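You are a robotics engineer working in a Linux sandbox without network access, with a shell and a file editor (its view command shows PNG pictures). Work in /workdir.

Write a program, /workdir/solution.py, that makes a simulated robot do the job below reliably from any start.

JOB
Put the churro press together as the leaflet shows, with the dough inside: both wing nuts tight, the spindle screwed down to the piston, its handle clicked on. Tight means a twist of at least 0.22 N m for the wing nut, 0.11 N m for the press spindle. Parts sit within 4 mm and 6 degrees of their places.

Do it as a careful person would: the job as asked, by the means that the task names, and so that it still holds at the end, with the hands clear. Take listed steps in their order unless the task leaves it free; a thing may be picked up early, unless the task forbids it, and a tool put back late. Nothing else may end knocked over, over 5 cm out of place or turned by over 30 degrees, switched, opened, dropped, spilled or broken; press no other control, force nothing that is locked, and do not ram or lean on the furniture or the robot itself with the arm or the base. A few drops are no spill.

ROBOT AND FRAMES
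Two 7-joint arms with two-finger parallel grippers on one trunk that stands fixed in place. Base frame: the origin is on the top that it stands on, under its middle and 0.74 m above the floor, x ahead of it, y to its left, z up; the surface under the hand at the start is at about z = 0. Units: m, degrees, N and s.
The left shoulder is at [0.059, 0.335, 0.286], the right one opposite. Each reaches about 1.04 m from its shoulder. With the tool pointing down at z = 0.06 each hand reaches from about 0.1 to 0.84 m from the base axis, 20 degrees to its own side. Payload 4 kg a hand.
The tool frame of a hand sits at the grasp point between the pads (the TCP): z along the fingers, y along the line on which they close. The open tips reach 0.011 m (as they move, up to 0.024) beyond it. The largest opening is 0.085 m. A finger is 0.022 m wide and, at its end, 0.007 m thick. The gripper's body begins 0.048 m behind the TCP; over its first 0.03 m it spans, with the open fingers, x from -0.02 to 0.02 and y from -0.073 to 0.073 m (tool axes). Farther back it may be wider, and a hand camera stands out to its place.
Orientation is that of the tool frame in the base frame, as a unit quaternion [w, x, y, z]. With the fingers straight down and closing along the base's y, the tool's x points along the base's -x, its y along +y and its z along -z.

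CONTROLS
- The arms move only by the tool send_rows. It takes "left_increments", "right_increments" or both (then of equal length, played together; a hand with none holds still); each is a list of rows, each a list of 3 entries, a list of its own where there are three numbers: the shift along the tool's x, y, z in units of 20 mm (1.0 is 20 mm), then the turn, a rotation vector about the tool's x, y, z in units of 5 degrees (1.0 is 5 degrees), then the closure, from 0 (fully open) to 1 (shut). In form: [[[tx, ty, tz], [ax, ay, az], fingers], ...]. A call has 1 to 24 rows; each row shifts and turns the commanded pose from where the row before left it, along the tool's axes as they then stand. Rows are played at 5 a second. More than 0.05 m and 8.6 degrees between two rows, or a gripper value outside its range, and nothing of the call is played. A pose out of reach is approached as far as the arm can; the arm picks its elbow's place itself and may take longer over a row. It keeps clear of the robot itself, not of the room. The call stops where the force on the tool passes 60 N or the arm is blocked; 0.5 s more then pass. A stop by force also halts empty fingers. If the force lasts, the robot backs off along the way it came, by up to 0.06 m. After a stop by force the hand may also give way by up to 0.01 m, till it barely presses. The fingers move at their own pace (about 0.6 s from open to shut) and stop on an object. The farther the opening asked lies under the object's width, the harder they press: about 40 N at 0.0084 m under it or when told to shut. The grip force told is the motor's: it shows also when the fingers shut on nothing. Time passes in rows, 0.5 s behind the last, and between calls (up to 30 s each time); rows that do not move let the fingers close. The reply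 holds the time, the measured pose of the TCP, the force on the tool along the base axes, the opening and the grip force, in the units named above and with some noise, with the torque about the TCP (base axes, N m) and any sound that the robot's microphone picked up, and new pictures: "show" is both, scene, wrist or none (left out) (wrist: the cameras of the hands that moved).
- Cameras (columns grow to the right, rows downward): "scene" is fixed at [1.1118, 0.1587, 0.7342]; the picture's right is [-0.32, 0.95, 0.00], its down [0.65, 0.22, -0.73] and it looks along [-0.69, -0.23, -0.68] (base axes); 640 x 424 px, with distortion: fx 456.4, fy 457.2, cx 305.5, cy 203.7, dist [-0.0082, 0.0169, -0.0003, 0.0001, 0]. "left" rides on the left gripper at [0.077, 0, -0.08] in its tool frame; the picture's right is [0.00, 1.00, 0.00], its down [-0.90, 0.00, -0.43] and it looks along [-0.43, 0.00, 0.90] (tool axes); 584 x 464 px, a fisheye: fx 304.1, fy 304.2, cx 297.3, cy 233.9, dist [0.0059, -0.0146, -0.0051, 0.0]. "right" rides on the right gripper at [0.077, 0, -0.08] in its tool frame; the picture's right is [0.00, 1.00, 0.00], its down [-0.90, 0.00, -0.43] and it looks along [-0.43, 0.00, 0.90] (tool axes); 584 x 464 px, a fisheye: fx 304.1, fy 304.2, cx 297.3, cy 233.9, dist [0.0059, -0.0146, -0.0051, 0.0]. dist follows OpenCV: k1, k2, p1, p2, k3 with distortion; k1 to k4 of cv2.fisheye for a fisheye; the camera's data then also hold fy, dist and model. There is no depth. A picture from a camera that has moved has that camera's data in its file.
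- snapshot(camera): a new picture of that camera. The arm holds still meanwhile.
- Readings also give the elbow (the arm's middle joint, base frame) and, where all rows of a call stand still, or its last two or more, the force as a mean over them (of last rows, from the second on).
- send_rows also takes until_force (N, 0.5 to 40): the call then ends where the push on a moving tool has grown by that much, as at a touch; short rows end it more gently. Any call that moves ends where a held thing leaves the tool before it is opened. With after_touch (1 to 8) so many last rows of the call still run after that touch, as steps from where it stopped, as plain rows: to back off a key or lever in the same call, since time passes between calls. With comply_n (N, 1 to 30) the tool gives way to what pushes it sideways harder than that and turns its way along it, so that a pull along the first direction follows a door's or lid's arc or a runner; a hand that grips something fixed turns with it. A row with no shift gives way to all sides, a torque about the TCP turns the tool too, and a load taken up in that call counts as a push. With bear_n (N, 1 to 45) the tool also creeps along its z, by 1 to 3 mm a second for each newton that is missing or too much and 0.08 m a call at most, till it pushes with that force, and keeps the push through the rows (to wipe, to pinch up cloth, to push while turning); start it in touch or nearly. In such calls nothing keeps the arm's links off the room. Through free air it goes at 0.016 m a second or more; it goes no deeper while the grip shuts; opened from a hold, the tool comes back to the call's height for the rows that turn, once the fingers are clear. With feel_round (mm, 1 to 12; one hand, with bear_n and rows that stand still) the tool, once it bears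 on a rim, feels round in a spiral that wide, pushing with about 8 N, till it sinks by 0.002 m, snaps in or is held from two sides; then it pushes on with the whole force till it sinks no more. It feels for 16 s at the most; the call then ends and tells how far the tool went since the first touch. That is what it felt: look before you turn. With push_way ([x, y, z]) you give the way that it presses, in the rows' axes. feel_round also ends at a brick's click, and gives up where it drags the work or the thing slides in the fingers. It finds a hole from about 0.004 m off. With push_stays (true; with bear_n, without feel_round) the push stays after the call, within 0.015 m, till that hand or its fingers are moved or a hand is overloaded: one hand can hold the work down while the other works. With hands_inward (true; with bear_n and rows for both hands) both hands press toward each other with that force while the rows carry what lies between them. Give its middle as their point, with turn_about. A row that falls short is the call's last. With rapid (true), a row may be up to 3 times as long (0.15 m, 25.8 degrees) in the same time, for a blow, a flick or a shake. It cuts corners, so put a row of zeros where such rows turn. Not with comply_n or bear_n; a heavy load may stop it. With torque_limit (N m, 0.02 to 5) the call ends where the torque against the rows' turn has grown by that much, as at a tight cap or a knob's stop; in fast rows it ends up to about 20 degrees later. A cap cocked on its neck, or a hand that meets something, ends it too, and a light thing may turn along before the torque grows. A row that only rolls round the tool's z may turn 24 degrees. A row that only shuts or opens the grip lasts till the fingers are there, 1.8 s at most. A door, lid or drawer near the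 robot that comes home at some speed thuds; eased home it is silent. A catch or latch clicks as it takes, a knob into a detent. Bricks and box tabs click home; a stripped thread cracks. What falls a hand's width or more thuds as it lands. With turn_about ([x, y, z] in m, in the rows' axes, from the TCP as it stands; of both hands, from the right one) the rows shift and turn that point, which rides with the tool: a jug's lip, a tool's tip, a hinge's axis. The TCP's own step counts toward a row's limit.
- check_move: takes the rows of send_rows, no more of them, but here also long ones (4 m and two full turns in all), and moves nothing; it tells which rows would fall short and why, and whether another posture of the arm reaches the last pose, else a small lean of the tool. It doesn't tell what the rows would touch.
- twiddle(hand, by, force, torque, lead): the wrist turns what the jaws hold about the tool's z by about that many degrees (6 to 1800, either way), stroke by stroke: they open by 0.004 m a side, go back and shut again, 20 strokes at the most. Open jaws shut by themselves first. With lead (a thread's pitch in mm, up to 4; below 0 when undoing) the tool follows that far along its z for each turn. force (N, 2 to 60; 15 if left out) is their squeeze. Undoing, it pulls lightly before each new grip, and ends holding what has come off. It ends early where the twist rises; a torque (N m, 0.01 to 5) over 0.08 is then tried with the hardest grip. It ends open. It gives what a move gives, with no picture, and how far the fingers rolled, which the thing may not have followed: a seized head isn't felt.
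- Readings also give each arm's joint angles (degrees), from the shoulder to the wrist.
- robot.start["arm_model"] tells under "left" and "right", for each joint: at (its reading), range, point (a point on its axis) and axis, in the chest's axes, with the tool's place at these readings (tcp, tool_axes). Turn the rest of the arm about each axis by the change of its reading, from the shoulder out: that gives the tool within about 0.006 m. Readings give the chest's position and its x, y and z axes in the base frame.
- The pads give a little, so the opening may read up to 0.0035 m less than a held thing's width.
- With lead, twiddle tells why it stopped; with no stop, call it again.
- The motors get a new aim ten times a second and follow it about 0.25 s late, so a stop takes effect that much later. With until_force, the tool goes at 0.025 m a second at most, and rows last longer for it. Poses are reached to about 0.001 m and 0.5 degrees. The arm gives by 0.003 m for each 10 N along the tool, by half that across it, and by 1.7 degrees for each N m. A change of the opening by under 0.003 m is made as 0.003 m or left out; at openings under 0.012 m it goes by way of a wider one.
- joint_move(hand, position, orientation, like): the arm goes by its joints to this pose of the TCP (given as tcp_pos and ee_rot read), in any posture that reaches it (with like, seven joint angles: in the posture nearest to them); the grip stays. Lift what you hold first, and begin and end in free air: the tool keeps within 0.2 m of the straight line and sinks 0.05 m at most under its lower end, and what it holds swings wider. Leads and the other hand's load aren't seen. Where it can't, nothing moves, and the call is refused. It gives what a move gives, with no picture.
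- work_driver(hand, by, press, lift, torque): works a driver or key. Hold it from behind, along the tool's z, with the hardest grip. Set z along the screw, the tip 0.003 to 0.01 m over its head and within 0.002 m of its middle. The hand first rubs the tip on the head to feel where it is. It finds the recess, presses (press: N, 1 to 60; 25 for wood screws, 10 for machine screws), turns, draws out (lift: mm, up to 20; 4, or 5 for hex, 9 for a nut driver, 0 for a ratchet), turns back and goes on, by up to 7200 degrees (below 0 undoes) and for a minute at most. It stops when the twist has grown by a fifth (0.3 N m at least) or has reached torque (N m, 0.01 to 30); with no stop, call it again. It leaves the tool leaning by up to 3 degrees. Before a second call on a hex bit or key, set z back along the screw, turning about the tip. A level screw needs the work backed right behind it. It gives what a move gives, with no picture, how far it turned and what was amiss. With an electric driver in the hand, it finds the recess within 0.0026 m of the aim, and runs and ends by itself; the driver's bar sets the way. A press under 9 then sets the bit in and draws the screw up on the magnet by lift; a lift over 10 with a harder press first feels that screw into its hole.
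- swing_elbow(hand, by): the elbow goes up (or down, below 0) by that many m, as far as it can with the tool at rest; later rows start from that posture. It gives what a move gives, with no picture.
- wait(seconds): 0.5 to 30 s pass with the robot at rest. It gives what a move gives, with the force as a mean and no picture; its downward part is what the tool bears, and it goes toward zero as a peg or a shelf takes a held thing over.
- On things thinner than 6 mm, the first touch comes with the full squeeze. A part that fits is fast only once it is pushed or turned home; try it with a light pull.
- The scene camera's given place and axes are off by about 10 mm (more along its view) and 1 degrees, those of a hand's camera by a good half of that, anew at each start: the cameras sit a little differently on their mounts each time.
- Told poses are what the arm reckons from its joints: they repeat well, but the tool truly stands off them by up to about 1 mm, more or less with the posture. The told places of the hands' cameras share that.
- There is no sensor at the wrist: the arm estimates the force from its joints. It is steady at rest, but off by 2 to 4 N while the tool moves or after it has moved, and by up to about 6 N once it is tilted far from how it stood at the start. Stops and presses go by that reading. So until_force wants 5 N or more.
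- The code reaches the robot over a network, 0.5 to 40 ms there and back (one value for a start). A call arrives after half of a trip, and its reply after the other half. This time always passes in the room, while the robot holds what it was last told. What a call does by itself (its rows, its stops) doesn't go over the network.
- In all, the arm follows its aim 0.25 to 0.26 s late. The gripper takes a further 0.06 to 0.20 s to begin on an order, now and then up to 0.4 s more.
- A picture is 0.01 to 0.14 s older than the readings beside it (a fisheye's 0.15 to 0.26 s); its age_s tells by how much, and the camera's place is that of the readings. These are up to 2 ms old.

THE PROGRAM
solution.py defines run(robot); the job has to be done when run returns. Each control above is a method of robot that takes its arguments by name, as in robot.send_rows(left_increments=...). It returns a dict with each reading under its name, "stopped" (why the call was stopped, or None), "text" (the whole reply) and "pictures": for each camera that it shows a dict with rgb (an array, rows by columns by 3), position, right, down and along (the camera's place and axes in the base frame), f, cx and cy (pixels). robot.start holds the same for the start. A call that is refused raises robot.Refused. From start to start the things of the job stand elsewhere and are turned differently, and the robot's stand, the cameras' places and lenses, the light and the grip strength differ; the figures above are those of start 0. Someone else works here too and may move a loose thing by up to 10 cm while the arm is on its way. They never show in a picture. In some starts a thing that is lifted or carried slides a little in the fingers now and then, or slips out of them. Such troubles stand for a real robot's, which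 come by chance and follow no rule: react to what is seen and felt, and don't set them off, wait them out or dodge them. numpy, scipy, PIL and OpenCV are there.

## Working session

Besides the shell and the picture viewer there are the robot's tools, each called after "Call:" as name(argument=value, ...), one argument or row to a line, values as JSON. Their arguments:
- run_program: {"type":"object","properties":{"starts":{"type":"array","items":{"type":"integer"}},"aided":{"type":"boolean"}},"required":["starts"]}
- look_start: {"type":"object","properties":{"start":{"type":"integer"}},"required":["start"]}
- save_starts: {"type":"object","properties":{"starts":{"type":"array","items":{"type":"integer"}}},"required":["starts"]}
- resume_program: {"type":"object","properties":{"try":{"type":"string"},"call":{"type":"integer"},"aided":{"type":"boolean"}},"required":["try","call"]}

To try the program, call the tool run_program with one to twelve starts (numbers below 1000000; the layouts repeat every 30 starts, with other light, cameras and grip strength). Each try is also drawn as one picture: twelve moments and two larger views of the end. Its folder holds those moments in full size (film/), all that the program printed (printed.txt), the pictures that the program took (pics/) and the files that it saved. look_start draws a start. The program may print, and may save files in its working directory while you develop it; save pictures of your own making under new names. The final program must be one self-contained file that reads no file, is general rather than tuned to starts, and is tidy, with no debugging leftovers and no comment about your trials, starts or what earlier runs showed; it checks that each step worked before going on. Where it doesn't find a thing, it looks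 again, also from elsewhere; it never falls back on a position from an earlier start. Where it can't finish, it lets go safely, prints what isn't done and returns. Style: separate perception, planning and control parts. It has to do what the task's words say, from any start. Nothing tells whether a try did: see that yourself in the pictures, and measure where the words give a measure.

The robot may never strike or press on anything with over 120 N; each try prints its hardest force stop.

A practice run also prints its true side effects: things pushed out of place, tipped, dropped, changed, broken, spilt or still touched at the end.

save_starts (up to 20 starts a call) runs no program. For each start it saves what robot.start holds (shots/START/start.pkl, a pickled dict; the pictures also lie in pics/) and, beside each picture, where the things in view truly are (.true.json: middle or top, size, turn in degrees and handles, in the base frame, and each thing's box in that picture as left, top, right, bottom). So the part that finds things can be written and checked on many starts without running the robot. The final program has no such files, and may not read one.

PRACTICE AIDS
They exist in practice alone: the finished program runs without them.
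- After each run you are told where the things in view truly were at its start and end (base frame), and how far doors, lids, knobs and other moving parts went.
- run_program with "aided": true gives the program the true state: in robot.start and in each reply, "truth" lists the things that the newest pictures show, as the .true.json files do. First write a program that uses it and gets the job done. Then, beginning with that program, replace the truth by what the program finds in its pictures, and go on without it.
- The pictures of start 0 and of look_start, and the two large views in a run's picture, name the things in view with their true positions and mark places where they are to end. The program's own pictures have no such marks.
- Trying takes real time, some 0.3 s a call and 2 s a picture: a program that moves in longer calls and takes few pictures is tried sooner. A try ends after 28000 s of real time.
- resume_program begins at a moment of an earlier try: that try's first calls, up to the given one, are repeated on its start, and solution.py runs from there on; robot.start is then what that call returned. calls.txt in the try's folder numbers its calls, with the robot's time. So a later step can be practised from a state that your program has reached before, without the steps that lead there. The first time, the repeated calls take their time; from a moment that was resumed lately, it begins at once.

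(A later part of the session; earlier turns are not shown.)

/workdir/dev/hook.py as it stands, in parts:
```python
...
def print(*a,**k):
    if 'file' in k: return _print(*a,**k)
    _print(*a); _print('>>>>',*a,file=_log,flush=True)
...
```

Call:
run_program(
  starts=[132,133,134,135,136,137,138,139,140,141,142,143],
)

```text
start 132: the program ran to its end; ended at 764 s after 479 calls; force stops 0; side effects: none; picture: runs/047_start132/film.png
truly, at the start (base frame, m): churro press stand middle [0.488, -0.041, 0.103], turned 39.0 degrees; star nozzle middle [0.375, -0.191, 0.014], turned 45.0 degrees; press barrel middle [0.187, -0.166, 0.048], turned 45.0 degrees; churro dough plug middle [0.293, -0.272, 0.027], turned 45.0 degrees; press piston middle [0.269, -0.085, 0.028], turned 45.0 degrees; press crossbar middle [0.625, 0.155, 0.011], turned 47.0 degrees; wing nut middle [0.664, 0.072, 0.014], turned 47.0 degrees; wing nut middle [0.732, 0.145, 0.014], turned 47.0 degrees; press spindle middle [0.624, 0.286, 0.04], turned 47.0 degrees; press handle middle [0.553, 0.202, 0.014], turned 47.0 degrees; churro press tray middle [0.279, -0.18, 0.006], turned 45.0 degrees; churro press tray middle [0.635, 0.18, 0.013], turned 47.0 degrees; leaflet middle [0.215, 0.204, 0.133], turned 49.0 degrees
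truly, at the end (base frame, m): churro press stand middle [0.488, -0.041, 0.103], turned 40.0 degrees; press barrel middle [0.489, -0.04, 0.111], turned 70.0 degrees; press piston middle [0.49, -0.04, 0.152], turned 51.0 degrees; press crossbar middle [0.488, -0.04, 0.185], turned 40.0 degrees; wing nut middle [0.53, -0.005, 0.202], turned -67.0 degrees; wing nut middle [0.446, -0.076, 0.202], turned -28.0 degrees; press spindle middle [0.488, -0.04, 0.212], turned 59.0 degrees; press handle middle [0.488, -0.04, 0.246], turned 40.0 degrees
nozzle: done
barrel: it slipped out of the fingers
barrel: done
dough: done
piston: done
crossbar: done
first wing nut: done
second wing nut: done
spindle: done
handle: done

start 133: the program ran to its end; ended at 858 s after 512 calls; force stops 0; side effects: none; picture: runs/047_start133/film.png
truly, at the start (base frame, m): churro press stand middle [0.523, -0.053, 0.103], turned 37.0 degrees; star nozzle middle [0.375, -0.191, 0.014], turned 45.0 degrees; press barrel middle [0.187, -0.166, 0.048], turned 45.0 degrees; churro dough plug middle [0.293, -0.272, 0.027], turned 45.0 degrees; press piston middle [0.269, -0.085, 0.028], turned 45.0 degrees; press crossbar middle [0.652, 0.145, 0.011], turned 42.0 degrees; wing nut middle [0.683, 0.059, 0.014], turned 42.0 degrees; wing nut middle [0.757, 0.126, 0.014], turned 42.0 degrees; press spindle middle [0.663, 0.276, 0.04], turned 42.0 degrees; press handle middle [0.584, 0.198, 0.014], turned 42.0 degrees; leaflet middle [0.212, 0.201, 0.133], turned 41.0 degrees; churro press tray middle [0.279, -0.18, 0.006], turned 45.0 degrees; churro press tray middle [0.664, 0.17, 0.013], turned 42.0 degrees
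truly, at the end (base frame, m): churro press stand middle [0.523, -0.052, 0.103], turned 37.0 degrees; press barrel middle [0.524, -0.052, 0.111], turned 154.0 degrees; press piston middle [0.525, -0.053, 0.152], turned 22.0 degrees; press crossbar middle [0.525, -0.052, 0.185], turned 37.0 degrees; wing nut middle [0.567, -0.018, 0.202], turned -86.0 degrees; wing nut middle [0.48, -0.085, 0.202], turned -29.0 degrees; press spindle middle [0.525, -0.052, 0.212], turned 65.0 degrees; press handle middle [0.525, -0.052, 0.246], turned 37.0 degrees
nozzle: done
barrel: it slipped out of the fingers
barrel: done
dough: done
piston: done
crossbar: done
first wing nut: done
second wing nut: done
spindle: done
handle: done

start 134: the program ran to its end; ended at 658 s after 418 calls; force stops 0; side effects: none; picture: runs/047_start134/film.png
truly, at the start (base frame, m): churro press stand middle [0.477, -0.03, 0.103], turned 42.0 degrees; star nozzle middle [0.375, -0.191, 0.014], turned 45.0 degrees; press barrel middle [0.187, -0.166, 0.048], turned 45.0 degrees; churro dough plug middle [0.293, -0.272, 0.027], turned 45.0 degrees; press piston middle [0.269, -0.085, 0.028], turned 45.0 degrees; press crossbar middle [0.631, 0.138, 0.011], turned 42.0 degrees; wing nut middle [0.663, 0.052, 0.014], turned 42.0 degrees; wing nut middle [0.736, 0.119, 0.014], turned 42.0 degrees; press spindle middle [0.64, 0.268, 0.04], turned 42.0 degrees; press handle middle [0.562, 0.19, 0.014], turned 42.0 degrees; leaflet middle [0.231, 0.208, 0.133], turned 43.0 degrees; churro press tray middle [0.643, 0.162, 0.013], turned 42.0 degrees; churro press tray middle [0.279, -0.18, 0.006], turned 45.0 degrees
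truly, at the end (base frame, m): churro press stand middle [0.477, -0.03, 0.103], turned 42.0 degrees; press barrel middle [0.478, -0.03, 0.111], turned 71.0 degrees; press piston middle [0.478, -0.03, 0.152], turned 86.0 degrees; press crossbar middle [0.477, -0.03, 0.185], turned 42.0 degrees; wing nut middle [0.518, 0.007, 0.202], turned -73.0 degrees; wing nut middle [0.436, -0.066, 0.202], turned -29.0 degrees; press spindle middle [0.477, -0.03, 0.212], turned 54.0 degrees; press handle middle [0.477, -0.03, 0.246], turned 42.0 degrees
nozzle: done
barrel: done
dough: done
piston: it is not where it was
piston: done
crossbar: done
first wing nut: done
second wing nut: done
spindle: done
handle: done

start 135: the program ran to its end; ended at 661 s after 409 calls; force stops 0; side effects: none; picture: runs/047_start135/film.png
truly, at the start (base frame, m): churro press stand middle [0.555, 0.02, 0.103], turned 90.0 degrees; star nozzle middle [0.6, -0.17, 0.014], turned 90.0 degrees; press barrel middle [0.45, -0.285, 0.048], turned 90.0 degrees; churro dough plug middle [0.6, -0.285, 0.027], turned 90.0 degrees; press piston middle [0.45, -0.17, 0.028], turned 90.0 degrees; press crossbar middle [0.547, 0.246, 0.011], turned 92.0 degrees; wing nut middle [0.633, 0.214, 0.014], turned 92.0 degrees; wing nut middle [0.63, 0.314, 0.014], turned 92.0 degrees; press spindle middle [0.454, 0.339, 0.04], turned 92.0 degrees; press handle middle [0.462, 0.229, 0.014], turned 92.0 degrees; churro press tray middle [0.536, 0.271, 0.013], turned 92.0 degrees; leaflet middle [0.217, -0.038, 0.133], turned 92.0 degrees; churro press tray middle [0.525, -0.23, 0.006], turned 90.0 degrees
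truly, at the end (base frame, m): churro press stand middle [0.556, 0.019, 0.103], turned 90.0 degrees; press barrel middle [0.557, 0.02, 0.111], turned 105.0 degrees; press piston middle [0.557, 0.021, 0.152], turned 90.0 degrees; press crossbar middle [0.557, 0.02, 0.185], turned 90.0 degrees; wing nut middle [0.556, 0.074, 0.202], turned 144.0 degrees; wing nut middle [0.555, -0.036, 0.202], turned 78.0 degrees; press spindle middle [0.557, 0.02, 0.212], turned 17.0 degrees; press handle middle [0.557, 0.02, 0.246], turned 90.0 degrees; salad spinner lid middle [0.355, 0.805, 0.255], turned to -0.0 degrees (shut 0.0, open 105.0); salad spinner crank middle [0.35, 0.859, 0.306], turned to -0.0 degrees (shut 0.0, open 360.0); salad spinner basket middle [0.35, 0.805, 0.169], turned to -0.0 degrees (shut 0.0, open 360.0); salad spinner middle [0.341, 0.805, 0.187], turned 90.0 degrees; measuring jug middle [0.133, 0.836, 0.195], turned 110.0 degrees
truly, parts that move: salad spinner basket turns from 0 (shut) to 360 (open) degrees: -0 at the start, -0 to -0 on the way, -0 at the end; salad spinner lid turns from 0 (shut) to 105 (open) degrees: -0 at the start, -0 to -0 on the way, -0 at the end; salad spinner crank turns from 0 (shut) to 360 (open) degrees: -0 at the start, -0 to -0 on the way, -0 at the end
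nozzle: done
barrel: done
dough: done
piston: done
crossbar: done
first wing nut: done
second wing nut: done
spindle: done
handle: done

start 136: the program ran to its end; ended at 706 s after 435 calls; force stops 0; side effects: none; picture: runs/047_start136/film.png
truly, at the start (base frame, m): churro press stand middle [0.492, -0.024, 0.103], turned 52.0 degrees; star nozzle middle [0.375, -0.191, 0.014], turned 45.0 degrees; press barrel middle [0.187, -0.166, 0.048], turned 45.0 degrees; churro dough plug middle [0.293, -0.272, 0.027], turned 45.0 degrees; press piston middle [0.269, -0.085, 0.028], turned 45.0 degrees; press crossbar middle [0.659, 0.136, 0.011], turned 43.0 degrees; wing nut middle [0.692, 0.05, 0.014], turned 43.0 degrees; wing nut middle [0.765, 0.119, 0.014], turned 43.0 degrees; press spindle middle [0.666, 0.267, 0.04], turned 43.0 degrees; press handle middle [0.59, 0.188, 0.014], turned 43.0 degrees; leaflet middle [0.289, 0.285, 0.133], turned 42.0 degrees; churro press tray middle [0.279, -0.18, 0.006], turned 45.0 degrees; churro press tray middle [0.67, 0.16, 0.013], turned 43.0 degrees
truly, at the end (base frame, m): churro press stand middle [0.492, -0.024, 0.103], turned 52.0 degrees; press barrel middle [0.492, -0.025, 0.111], turned 37.0 degrees; press piston middle [0.493, -0.026, 0.152], turned 51.0 degrees; press crossbar middle [0.491, -0.024, 0.185], turned -128.0 degrees; wing nut middle [0.526, 0.019, 0.202], turned -126.0 degrees; wing nut middle [0.458, -0.067, 0.202], turned -28.0 degrees; press spindle middle [0.491, -0.024, 0.212], turned 65.0 degrees; press handle middle [0.491, -0.024, 0.246], turned -128.0 degrees; leaflet middle [0.289, 0.285, 0.133], turned 42.0 degrees
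nozzle: done
barrel: done
dough: done
piston: done
crossbar: done
first wing nut: done
second wing nut: it is not where it was
second wing nut: done
spindle: done
handle: done

start 137: the program ran to its end; ended at 763 s after 465 calls; force stops 0; side effects: none; picture: runs/047_start137/film.png
truly, at the start (base frame, m): churro press stand middle [0.481, -0.031, 0.103], turned 39.0 degrees; star nozzle middle [0.375, -0.191, 0.014], turned 45.0 degrees; press barrel middle [0.187, -0.166, 0.048], turned 45.0 degrees; churro dough plug middle [0.293, -0.272, 0.027], turned 45.0 degrees; press piston middle [0.269, -0.085, 0.028], turned 45.0 degrees; press crossbar middle [0.629, 0.155, 0.011], turned 45.0 degrees; wing nut middle [0.665, 0.071, 0.014], turned 45.0 degrees; wing nut middle [0.735, 0.141, 0.014], turned 45.0 degrees; press spindle middle [0.633, 0.286, 0.04], turned 45.0 degrees; press handle middle [0.559, 0.205, 0.014], turned 45.0 degrees; leaflet middle [0.249, 0.221, 0.133], turned 44.0 degrees; churro press tray middle [0.64, 0.18, 0.013], turned 45.0 degrees; churro press tray middle [0.279, -0.18, 0.006], turned 45.0 degrees
truly, at the end (base frame, m): churro press stand middle [0.481, -0.031, 0.103], turned 38.0 degrees; press barrel middle [0.481, -0.031, 0.111], turned 68.0 degrees; press piston middle [0.481, -0.031, 0.152], turned 54.0 degrees; press crossbar middle [0.482, -0.031, 0.185], turned -142.0 degrees; wing nut middle [0.524, 0.003, 0.202], turned -64.0 degrees; wing nut middle [0.437, -0.065, 0.202], turned -50.0 degrees; press spindle middle [0.482, -0.031, 0.212], turned 66.0 degrees; press handle middle [0.482, -0.031, 0.246], turned 38.0 degrees; leaflet middle [0.249, 0.221, 0.133], turned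 44.0 degrees
nozzle: done
barrel: done
dough: done
piston: done
crossbar: it slipped out of the fingers
crossbar: done
first wing nut: done
second wing nut: done
spindle: it does not get tight
spindle: done
handle: done

start 138: the program ran to its end; ended at 649 s after 413 calls; force stops 0; side effects: none; picture: runs/047_start138/film.png
truly, at the start (base frame, m): churro press stand middle [0.452, 0.077, 0.103], turned 132.0 degrees; star nozzle middle [0.615, -0.05, 0.014], turned 135.0 degrees; press barrel middle [0.59, -0.237, 0.048], turned 135.0 degrees; churro dough plug middle [0.696, -0.131, 0.027], turned 135.0 degrees; press piston middle [0.509, -0.156, 0.028], turned 135.0 degrees; press crossbar middle [0.273, 0.22, 0.011], turned 133.0 degrees; wing nut middle [0.359, 0.252, 0.014], turned 133.0 degrees; wing nut middle [0.291, 0.325, 0.014], turned 133.0 degrees; press spindle middle [0.143, 0.228, 0.04], turned 133.0 degrees; press handle middle [0.221, 0.151, 0.014], turned 133.0 degrees; leaflet middle [0.285, -0.257, 0.133], turned 138.0 degrees; churro press tray middle [0.249, 0.231, 0.013], turned 133.0 degrees; churro press tray middle [0.605, -0.145, 0.006], turned 135.0 degrees
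truly, at the end (base frame, m): churro press stand middle [0.452, 0.077, 0.103], turned 131.0 degrees; star nozzle middle [0.452, 0.078, 0.073], turned -150.0 degrees; press barrel middle [0.452, 0.077, 0.111], turned 161.0 degrees; churro dough plug middle [0.451, 0.077, 0.106], turned 140.0 degrees; press piston middle [0.452, 0.078, 0.152], turned 145.0 degrees; press crossbar middle [0.451, 0.076, 0.185], turned 131.0 degrees; wing nut middle [0.488, 0.035, 0.202], turned 31.0 degrees; wing nut middle [0.416, 0.118, 0.202], turned -23.0 degrees; press spindle middle [0.451, 0.076, 0.212], turned -171.0 degrees; press handle middle [0.451, 0.076, 0.246], turned 131.0 degrees; burger press plunger middle [-0.021, 0.643, 0.302], slid to -0.0 (shut 0.0, open 0.085); leaflet middle [0.285, -0.257, 0.133], turned 138.0 degrees
truly, parts that move: burger press plunger slides from 0 (shut) to 85 (open) mm: -0 at the start, -0 to -0 on the way, -0 at the end
nozzle: done
barrel: done
dough: done
piston: done
crossbar: done
first wing nut: done
second wing nut: done
spindle: done
handle: done

start 139: the program ran to its end; ended at 642 s after 404 calls; force stops 0; side effects: none; picture: runs/047_start139/film.png
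truly, at the start (base frame, m): churro press stand middle [0.486, -0.025, 0.103], turned 43.0 degrees; star nozzle middle [0.375, -0.191, 0.014], turned 45.0 degrees; press barrel middle [0.187, -0.166, 0.048], turned 45.0 degrees; churro dough plug middle [0.293, -0.272, 0.027], turned 45.0 degrees; press piston middle [0.269, -0.085, 0.028], turned 45.0 degrees; press crossbar middle [0.651, 0.144, 0.011], turned 39.0 degrees; wing nut middle [0.678, 0.056, 0.014], turned 39.0 degrees; wing nut middle [0.755, 0.119, 0.014], turned 39.0 degrees; press spindle middle [0.668, 0.274, 0.04], turned 39.0 degrees; press handle middle [0.586, 0.2, 0.014], turned 39.0 degrees; leaflet middle [0.213, 0.21, 0.133], turned 42.0 degrees; churro press tray middle [0.279, -0.18, 0.006], turned 45.0 degrees; churro press tray middle [0.664, 0.168, 0.013], turned 39.0 degrees
truly, at the end (base frame, m): churro press stand middle [0.486, -0.024, 0.103], turned 44.0 degrees; press barrel middle [0.487, -0.024, 0.111], turned 74.0 degrees; press piston middle [0.487, -0.024, 0.152], turned 58.0 degrees; press crossbar middle [0.486, -0.023, 0.185], turned 44.0 degrees; wing nut middle [0.526, 0.014, 0.202], turned -74.0 degrees; wing nut middle [0.447, -0.062, 0.202], turned -6.0 degrees; press spindle middle [0.486, -0.023, 0.212], turned 23.0 degrees; press handle middle [0.486, -0.023, 0.246], turned 45.0 degrees
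nozzle: done
barrel: done
dough: done
piston: done
crossbar: done
first wing nut: done
second wing nut: done
spindle: done
handle: done

start 140: the program ran to its end; ended at 734 s after 446 calls; force stops 0; side effects: none; picture: runs/047_start140/film.png
truly, at the start (base frame, m): churro press stand middle [0.602, -0.081, 0.103], turned -82.0 degrees; star nozzle middle [0.6, -0.27, 0.014], turned 90.0 degrees; press barrel middle [0.45, -0.385, 0.048], turned 90.0 degrees; churro dough plug middle [0.6, -0.385, 0.027], turned 90.0 degrees; press piston middle [0.45, -0.27, 0.028], turned 90.0 degrees; press crossbar middle [0.563, 0.152, 0.011], turned 88.0 degrees; wing nut middle [0.647, 0.114, 0.014], turned 88.0 degrees; wing nut middle [0.65, 0.214, 0.014], turned 88.0 degrees; press spindle middle [0.476, 0.25, 0.04], turned 88.0 degrees; press handle middle [0.478, 0.14, 0.014], turned 88.0 degrees; leaflet middle [0.205, -0.036, 0.133], turned 86.0 degrees; churro press tray middle [0.525, -0.33, 0.006], turned 90.0 degrees; churro press tray middle [0.554, 0.178, 0.013], turned 88.0 degrees
truly, at the end (base frame, m): churro press stand middle [0.602, -0.08, 0.103], turned -82.0 degrees; press barrel middle [0.602, -0.081, 0.111], turned 114.0 degrees; press piston middle [0.603, -0.081, 0.152], turned 99.0 degrees; press crossbar middle [0.602, -0.081, 0.185], turned 98.0 degrees; wing nut middle [0.609, -0.135, 0.202], turned 132.0 degrees; wing nut middle [0.594, -0.026, 0.202], turned 78.0 degrees; press spindle middle [0.602, -0.081, 0.212], turned 22.0 degrees; press handle middle [0.602, -0.081, 0.246], turned 98.0 degrees; salad spinner lid middle [0.355, 0.705, 0.255], turned to -0.0 degrees (shut 0.0, open 105.0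); salad spinner crank middle [0.35, 0.759, 0.306], turned to -0.0 degrees (shut 0.0, open 360.0); salad spinner basket middle [0.35, 0.705, 0.169], turned to -0.0 degrees (shut 0.0, open 360.0); salad spinner middle [0.341, 0.705, 0.187], turned 90.0 degrees; small glass middle [0.12, 0.65, 0.17], turned 90.0 degrees; measuring jug middle [0.134, 0.736, 0.195], turned 110.0 degrees; burger press plunger middle [0.64, 0.67, 0.302], slid to -0.0 (shut 0.0, open 0.085)
truly, parts that move: salad spinner lid turns from 0 (shut) to 105 (open) degrees: -0 at the start, -0 to -0 on the way, -0 at the end; salad spinner crank turns from 0 (shut) to 360 (open) degrees: -0 at the start, -0 to -0 on the way, -0 at the end; salad spinner basket turns from 0 (shut) to 360 (open) degrees: -0 at the start, -0 to -0 on the way, -0 at the end; burger press plunger slides from 0 (shut) to 85 (open) mm: -0 at the start, -0 to -0 on the way, -0 at the end
nozzle: done
barrel: done
dough: done
piston: done
crossbar: done
first wing nut: done
second wing nut: done
spindle: done
handle: done

start 141: the program ran to its end; ended at 765 s after 458 calls; force stops 0; side effects: none; picture: runs/047_start141/film.png
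truly, at the start (base frame, m): churro press stand middle [0.473, -0.057, 0.103], turned -46.0 degrees; star nozzle middle [0.375, -0.191, 0.014], turned 45.0 degrees; press barrel middle [0.187, -0.166, 0.048], turned 45.0 degrees; churro dough plug middle [0.293, -0.272, 0.027], turned 45.0 degrees; press piston middle [0.269, -0.085, 0.028], turned 45.0 degrees; press crossbar middle [0.618, 0.148, 0.011], turned 34.0 degrees; wing nut middle [0.637, 0.058, 0.014], turned 34.0 degrees; wing nut middle [0.719, 0.115, 0.014], turned 34.0 degrees; press spindle middle [0.645, 0.276, 0.04], turned 34.0 degrees; press handle middle [0.557, 0.21, 0.014], turned 34.0 degrees; churro press tray middle [0.633, 0.17, 0.013], turned 34.0 degrees; leaflet middle [0.239, 0.218, 0.133], turned 46.0 degrees; churro press tray middle [0.279, -0.18, 0.006], turned 45.0 degrees
truly, at the end (base frame, m): churro press stand middle [0.473, -0.056, 0.103], turned -46.0 degrees; press barrel middle [0.474, -0.056, 0.111], turned 14.0 degrees; press piston middle [0.474, -0.056, 0.152], turned 74.0 degrees; press crossbar middle [0.474, -0.056, 0.185], turned -46.0 degrees; wing nut middle [0.435, -0.017, 0.202], turned -58.0 degrees; wing nut middle [0.512, -0.095, 0.202], turned -113.0 degrees; press spindle middle [0.474, -0.056, 0.212], turned 50.0 degrees; press handle middle [0.474, -0.056, 0.246], turned -46.0 degrees
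nozzle: done
barrel: done
dough: done
piston: done
crossbar: it is not where it was
crossbar: neither hand gets at it
crossbar: done
first wing nut: done
second wing nut: done
spindle: done
handle: done

start 142: the program ran to its end; ended at 658 s after 399 calls; force stops 0; side effects: none; picture: runs/047_start142/film.png
truly, at the start (base frame, m): churro press stand middle [0.424, -0.035, 0.103], turned 45.0 degrees; star nozzle middle [0.339, -0.226, 0.014], turned 45.0 degrees; press barrel middle [0.152, -0.202, 0.048], turned 45.0 degrees; churro dough plug middle [0.258, -0.308, 0.027], turned 45.0 degrees; press piston middle [0.233, -0.12, 0.028], turned 45.0 degrees; press crossbar middle [0.588, 0.132, 0.011], turned 40.0 degrees; wing nut middle [0.615, 0.044, 0.014], turned 40.0 degrees; wing nut middle [0.692, 0.108, 0.014], turned 40.0 degrees; press spindle middle [0.603, 0.262, 0.04], turned 40.0 degrees; press handle middle [0.522, 0.188, 0.014], turned 40.0 degrees; leaflet middle [0.221, 0.216, 0.133], turned 52.0 degrees; churro press tray middle [0.6, 0.156, 0.013], turned 40.0 degrees; churro press tray middle [0.244, -0.216, 0.006], turned 45.0 degrees
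truly, at the end (base frame, m): churro press stand middle [0.425, -0.035, 0.103], turned 45.0 degrees; press barrel middle [0.425, -0.037, 0.111], turned 46.0 degrees; press piston middle [0.426, -0.037, 0.152], turned 60.0 degrees; press crossbar middle [0.425, -0.036, 0.185], turned 45.0 degrees; wing nut middle [0.464, 0.003, 0.202], turned -74.0 degrees; wing nut middle [0.386, -0.074, 0.202], turned -69.0 degrees; press spindle middle [0.425, -0.036, 0.212], turned 54.0 degrees; press handle middle [0.425, -0.036, 0.246], turned 45.0 degrees
nozzle: done
barrel: done
dough: done
piston: done
crossbar: done
first wing nut: done
second wing nut: done
spindle: done
handle: done

start 143: the program ran to its end; ended at 640 s after 407 calls; force stops 0; side effects: none; picture: runs/047_start143/film.png
truly, at the start (base frame, m): churro press stand middle [0.48, -0.036, 0.103], turned 41.0 degrees; star nozzle middle [0.375, -0.191, 0.014], turned 45.0 degrees; press barrel middle [0.187, -0.166, 0.048], turned 45.0 degrees; churro dough plug middle [0.293, -0.272, 0.027], turned 45.0 degrees; press piston middle [0.269, -0.085, 0.028], turned 45.0 degrees; press crossbar middle [0.647, 0.127, 0.011], turned 43.0 degrees; wing nut middle [0.679, 0.041, 0.014], turned 43.0 degrees; wing nut middle [0.753, 0.109, 0.014], turned 43.0 degrees; press spindle middle [0.655, 0.258, 0.04], turned 43.0 degrees; press handle middle [0.578, 0.179, 0.014], turned 43.0 degrees; leaflet middle [0.2, 0.188, 0.133], turned 46.0 degrees; churro press tray middle [0.659, 0.151, 0.013], turned 43.0 degrees; churro press tray middle [0.279, -0.18, 0.006], turned 45.0 degrees
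truly, at the end (base frame, m): churro press stand middle [0.48, -0.034, 0.103], turned 42.0 degrees; press barrel middle [0.48, -0.034, 0.111], turned 72.0 degrees; press piston middle [0.481, -0.034, 0.152], turned 57.0 degrees; press crossbar middle [0.479, -0.033, 0.185], turned 42.0 degrees; wing nut middle [0.521, 0.003, 0.202], turned -54.0 degrees; wing nut middle [0.439, -0.07, 0.202], turned -12.0 degrees; press spindle middle [0.479, -0.033, 0.212], turned 40.0 degrees; press handle middle [0.479, -0.033, 0.246], turned 42.0 degrees
nozzle: done
barrel: done
dough: done
piston: done
crossbar: done
first wing nut: done
second wing nut: done
spindle: done
handle: done
```

```bash
cd /workdir; cmp solution.py runs/047_start143/solution.py && cmp solution.py final_047.py && echo "solution.py is the build that ran"; python - <<'EOF'
import cv2,numpy as np,glob,json,re
tiles=[]
for s in range(132,144):
    im=cv2.imread(f'runs/047_start{s}/film.png')[600:,:640]
    cv2.putText(im,str(s),(25,25),0,0.9,(0,255,255),2); tiles.append(cv2.resize(im,(480,300)))
cv2.imwrite('pics/t.png',np.vstack([np.hstack(tiles[i:i+4]) for i in range(0,12,4)]))
EOF
ls runs/047_start137/pics | grep png | tr '\n' ' '; echo; awk '{printf "%s:%s:%s ",$1,$2,substr($4,1,4)}' runs/047_start137/calls.txt | cut -c5600-
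```

```text
solution.py is the build that ran
000_left.png 000_right.png 000_scene.png 007_scene.png 010_left.png 012_left.png 016_left.png 018_left.png 021_left.png 026_left.png 029_left.png 034_left.png 037_left.png 040_left.png 047_left.png 052_left.png 055_left.png 060_left.png 063_left.png 066_left.png 073_left.png 078_left.png 081_left.png 087_left.png 090_left.png 093_left.png 100_left.png 105_left.png 108_left.png 113_left.png 115_left.png 118_left.png 125_left.png 128_left.png 132_left.png 135_left.png 140_left.png 149_right.png 151_right.png 154_right.png 156_right.png 162_scene.png 166_left.png 170_left.png 173_left.png 180_left.png 186_left.png 189_left.png 192_left.png 199_left.png 203_left.png 206_left.png 210_left.png 213_left.png 216_left.png 284_left.png 289_left.png 292_left.png 297_left.png 299_left.png 302_left.png 308_left.png 310_left.png 380_left.png 384_left.png 387_left.png 392_left.png 395_left.png 461_left.png 463_left.png 478_left.png 482_left.png 485_left.png 490_left.png 492_left.png 495_left.png 501_left.png 503_left.png 512_left.png 
nd 386:654.1:send 387:656.9:send 388:657.8:send 389:660.6:send 390:661.8:send 391:664.5:send 392:665.6:send 393:668.3:send 394:669.9:send 395:672.6:send 396:673.8:send 397:676.6:send 398:677.7:send 399:681.2:send 400:682.4:send 401:685.8:send 402:687.4:send 403:690.3:send 404:691.4:send 405:692.1:send 406:693.1:send 407:693.8:send 408:694.5:send 409:695.4:send 410:696.1:send 411:697.0:send 412:698.3:send 413:699.2:join 414:699.2:snap 415:704.0:send 416:704.0:snap 417:705.1:send 418:707.6:send 419:708.7:send 420:709.6:send 421:710.7:send 422:711.4:send 423:712.3:send 424:713.0:send 425:713.7:send 426:714.6:send 427:715.3:send 428:716.0:send 429:717.4:send 430:718.2:join 431:718.2:snap 432:718.3:chec 433:721.8:send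 434:724.1:swin 435:724.1:snap 436:724.4:chec 437:725.9:send 438:725.9:snap 439:727.0:send 440:729.0:send 441:730.1:send 442:730.1:snap 443:734.0:send 444:734.1:snap 445:735.3:send 446:736.4:send 447:736.4:snap 448:737.6:send 449:739.6:send 450:740.5:send 451:741.4:send 452:742.1:join 453:742.1:snap 454:745.7:send 455:745.7:snap 456:746.9:send 457:748.3:send 458:750.4:send 459:752.5:send 460:754.6:send 461:756.1:send 462:756.9:join 463:758.4:send 464:758.4:snap 465:763.1:send 
```

View /workdir/pics/t.png

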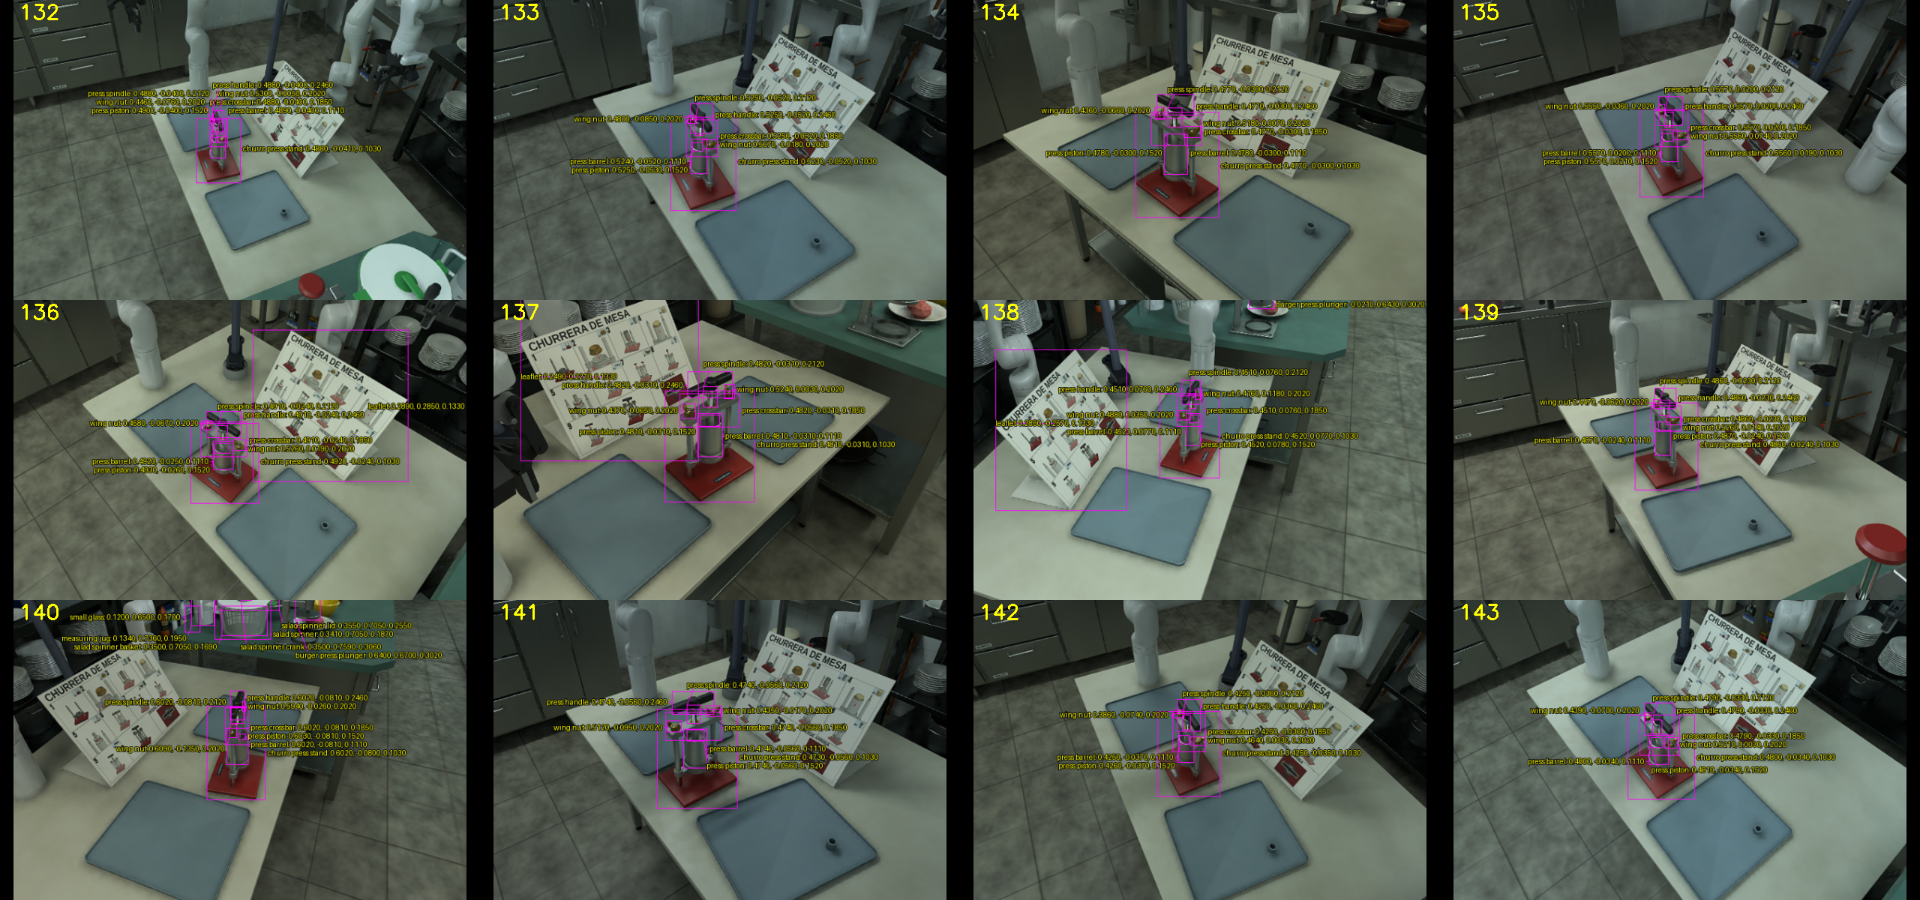

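```bash
cd /workdir && cmp solution.py final_047.py && echo "same as final_047.py" && for f in runs/047_*/solution.py; do cmp -s solution.py "$f" && echo "same: $f" || echo "DIFFERS: $f"; done; python3 -c "import ast;ast.parse(open('solution.py').read());print('parses')"; wc -l solution.py; grep -nE "truth|open\(|pickle|imwrite|imread|np\.load|\.save\(" solution.py || echo "no file or truth access"
```

```text
same as final_047.py
same: runs/047_start132/solution.py
same: runs/047_start133/solution.py
same: runs/047_start134/solution.py
same: runs/047_start135/solution.py
same: runs/047_start136/solution.py
same: runs/047_start137/solution.py
same: runs/047_start138/solution.py
same: runs/047_start139/solution.py
same: runs/047_start140/solution.py
same: runs/047_start141/solution.py
same: runs/047_start142/solution.py
same: runs/047_start143/solution.py
parses
2204 solution.py
no file or truth access
```

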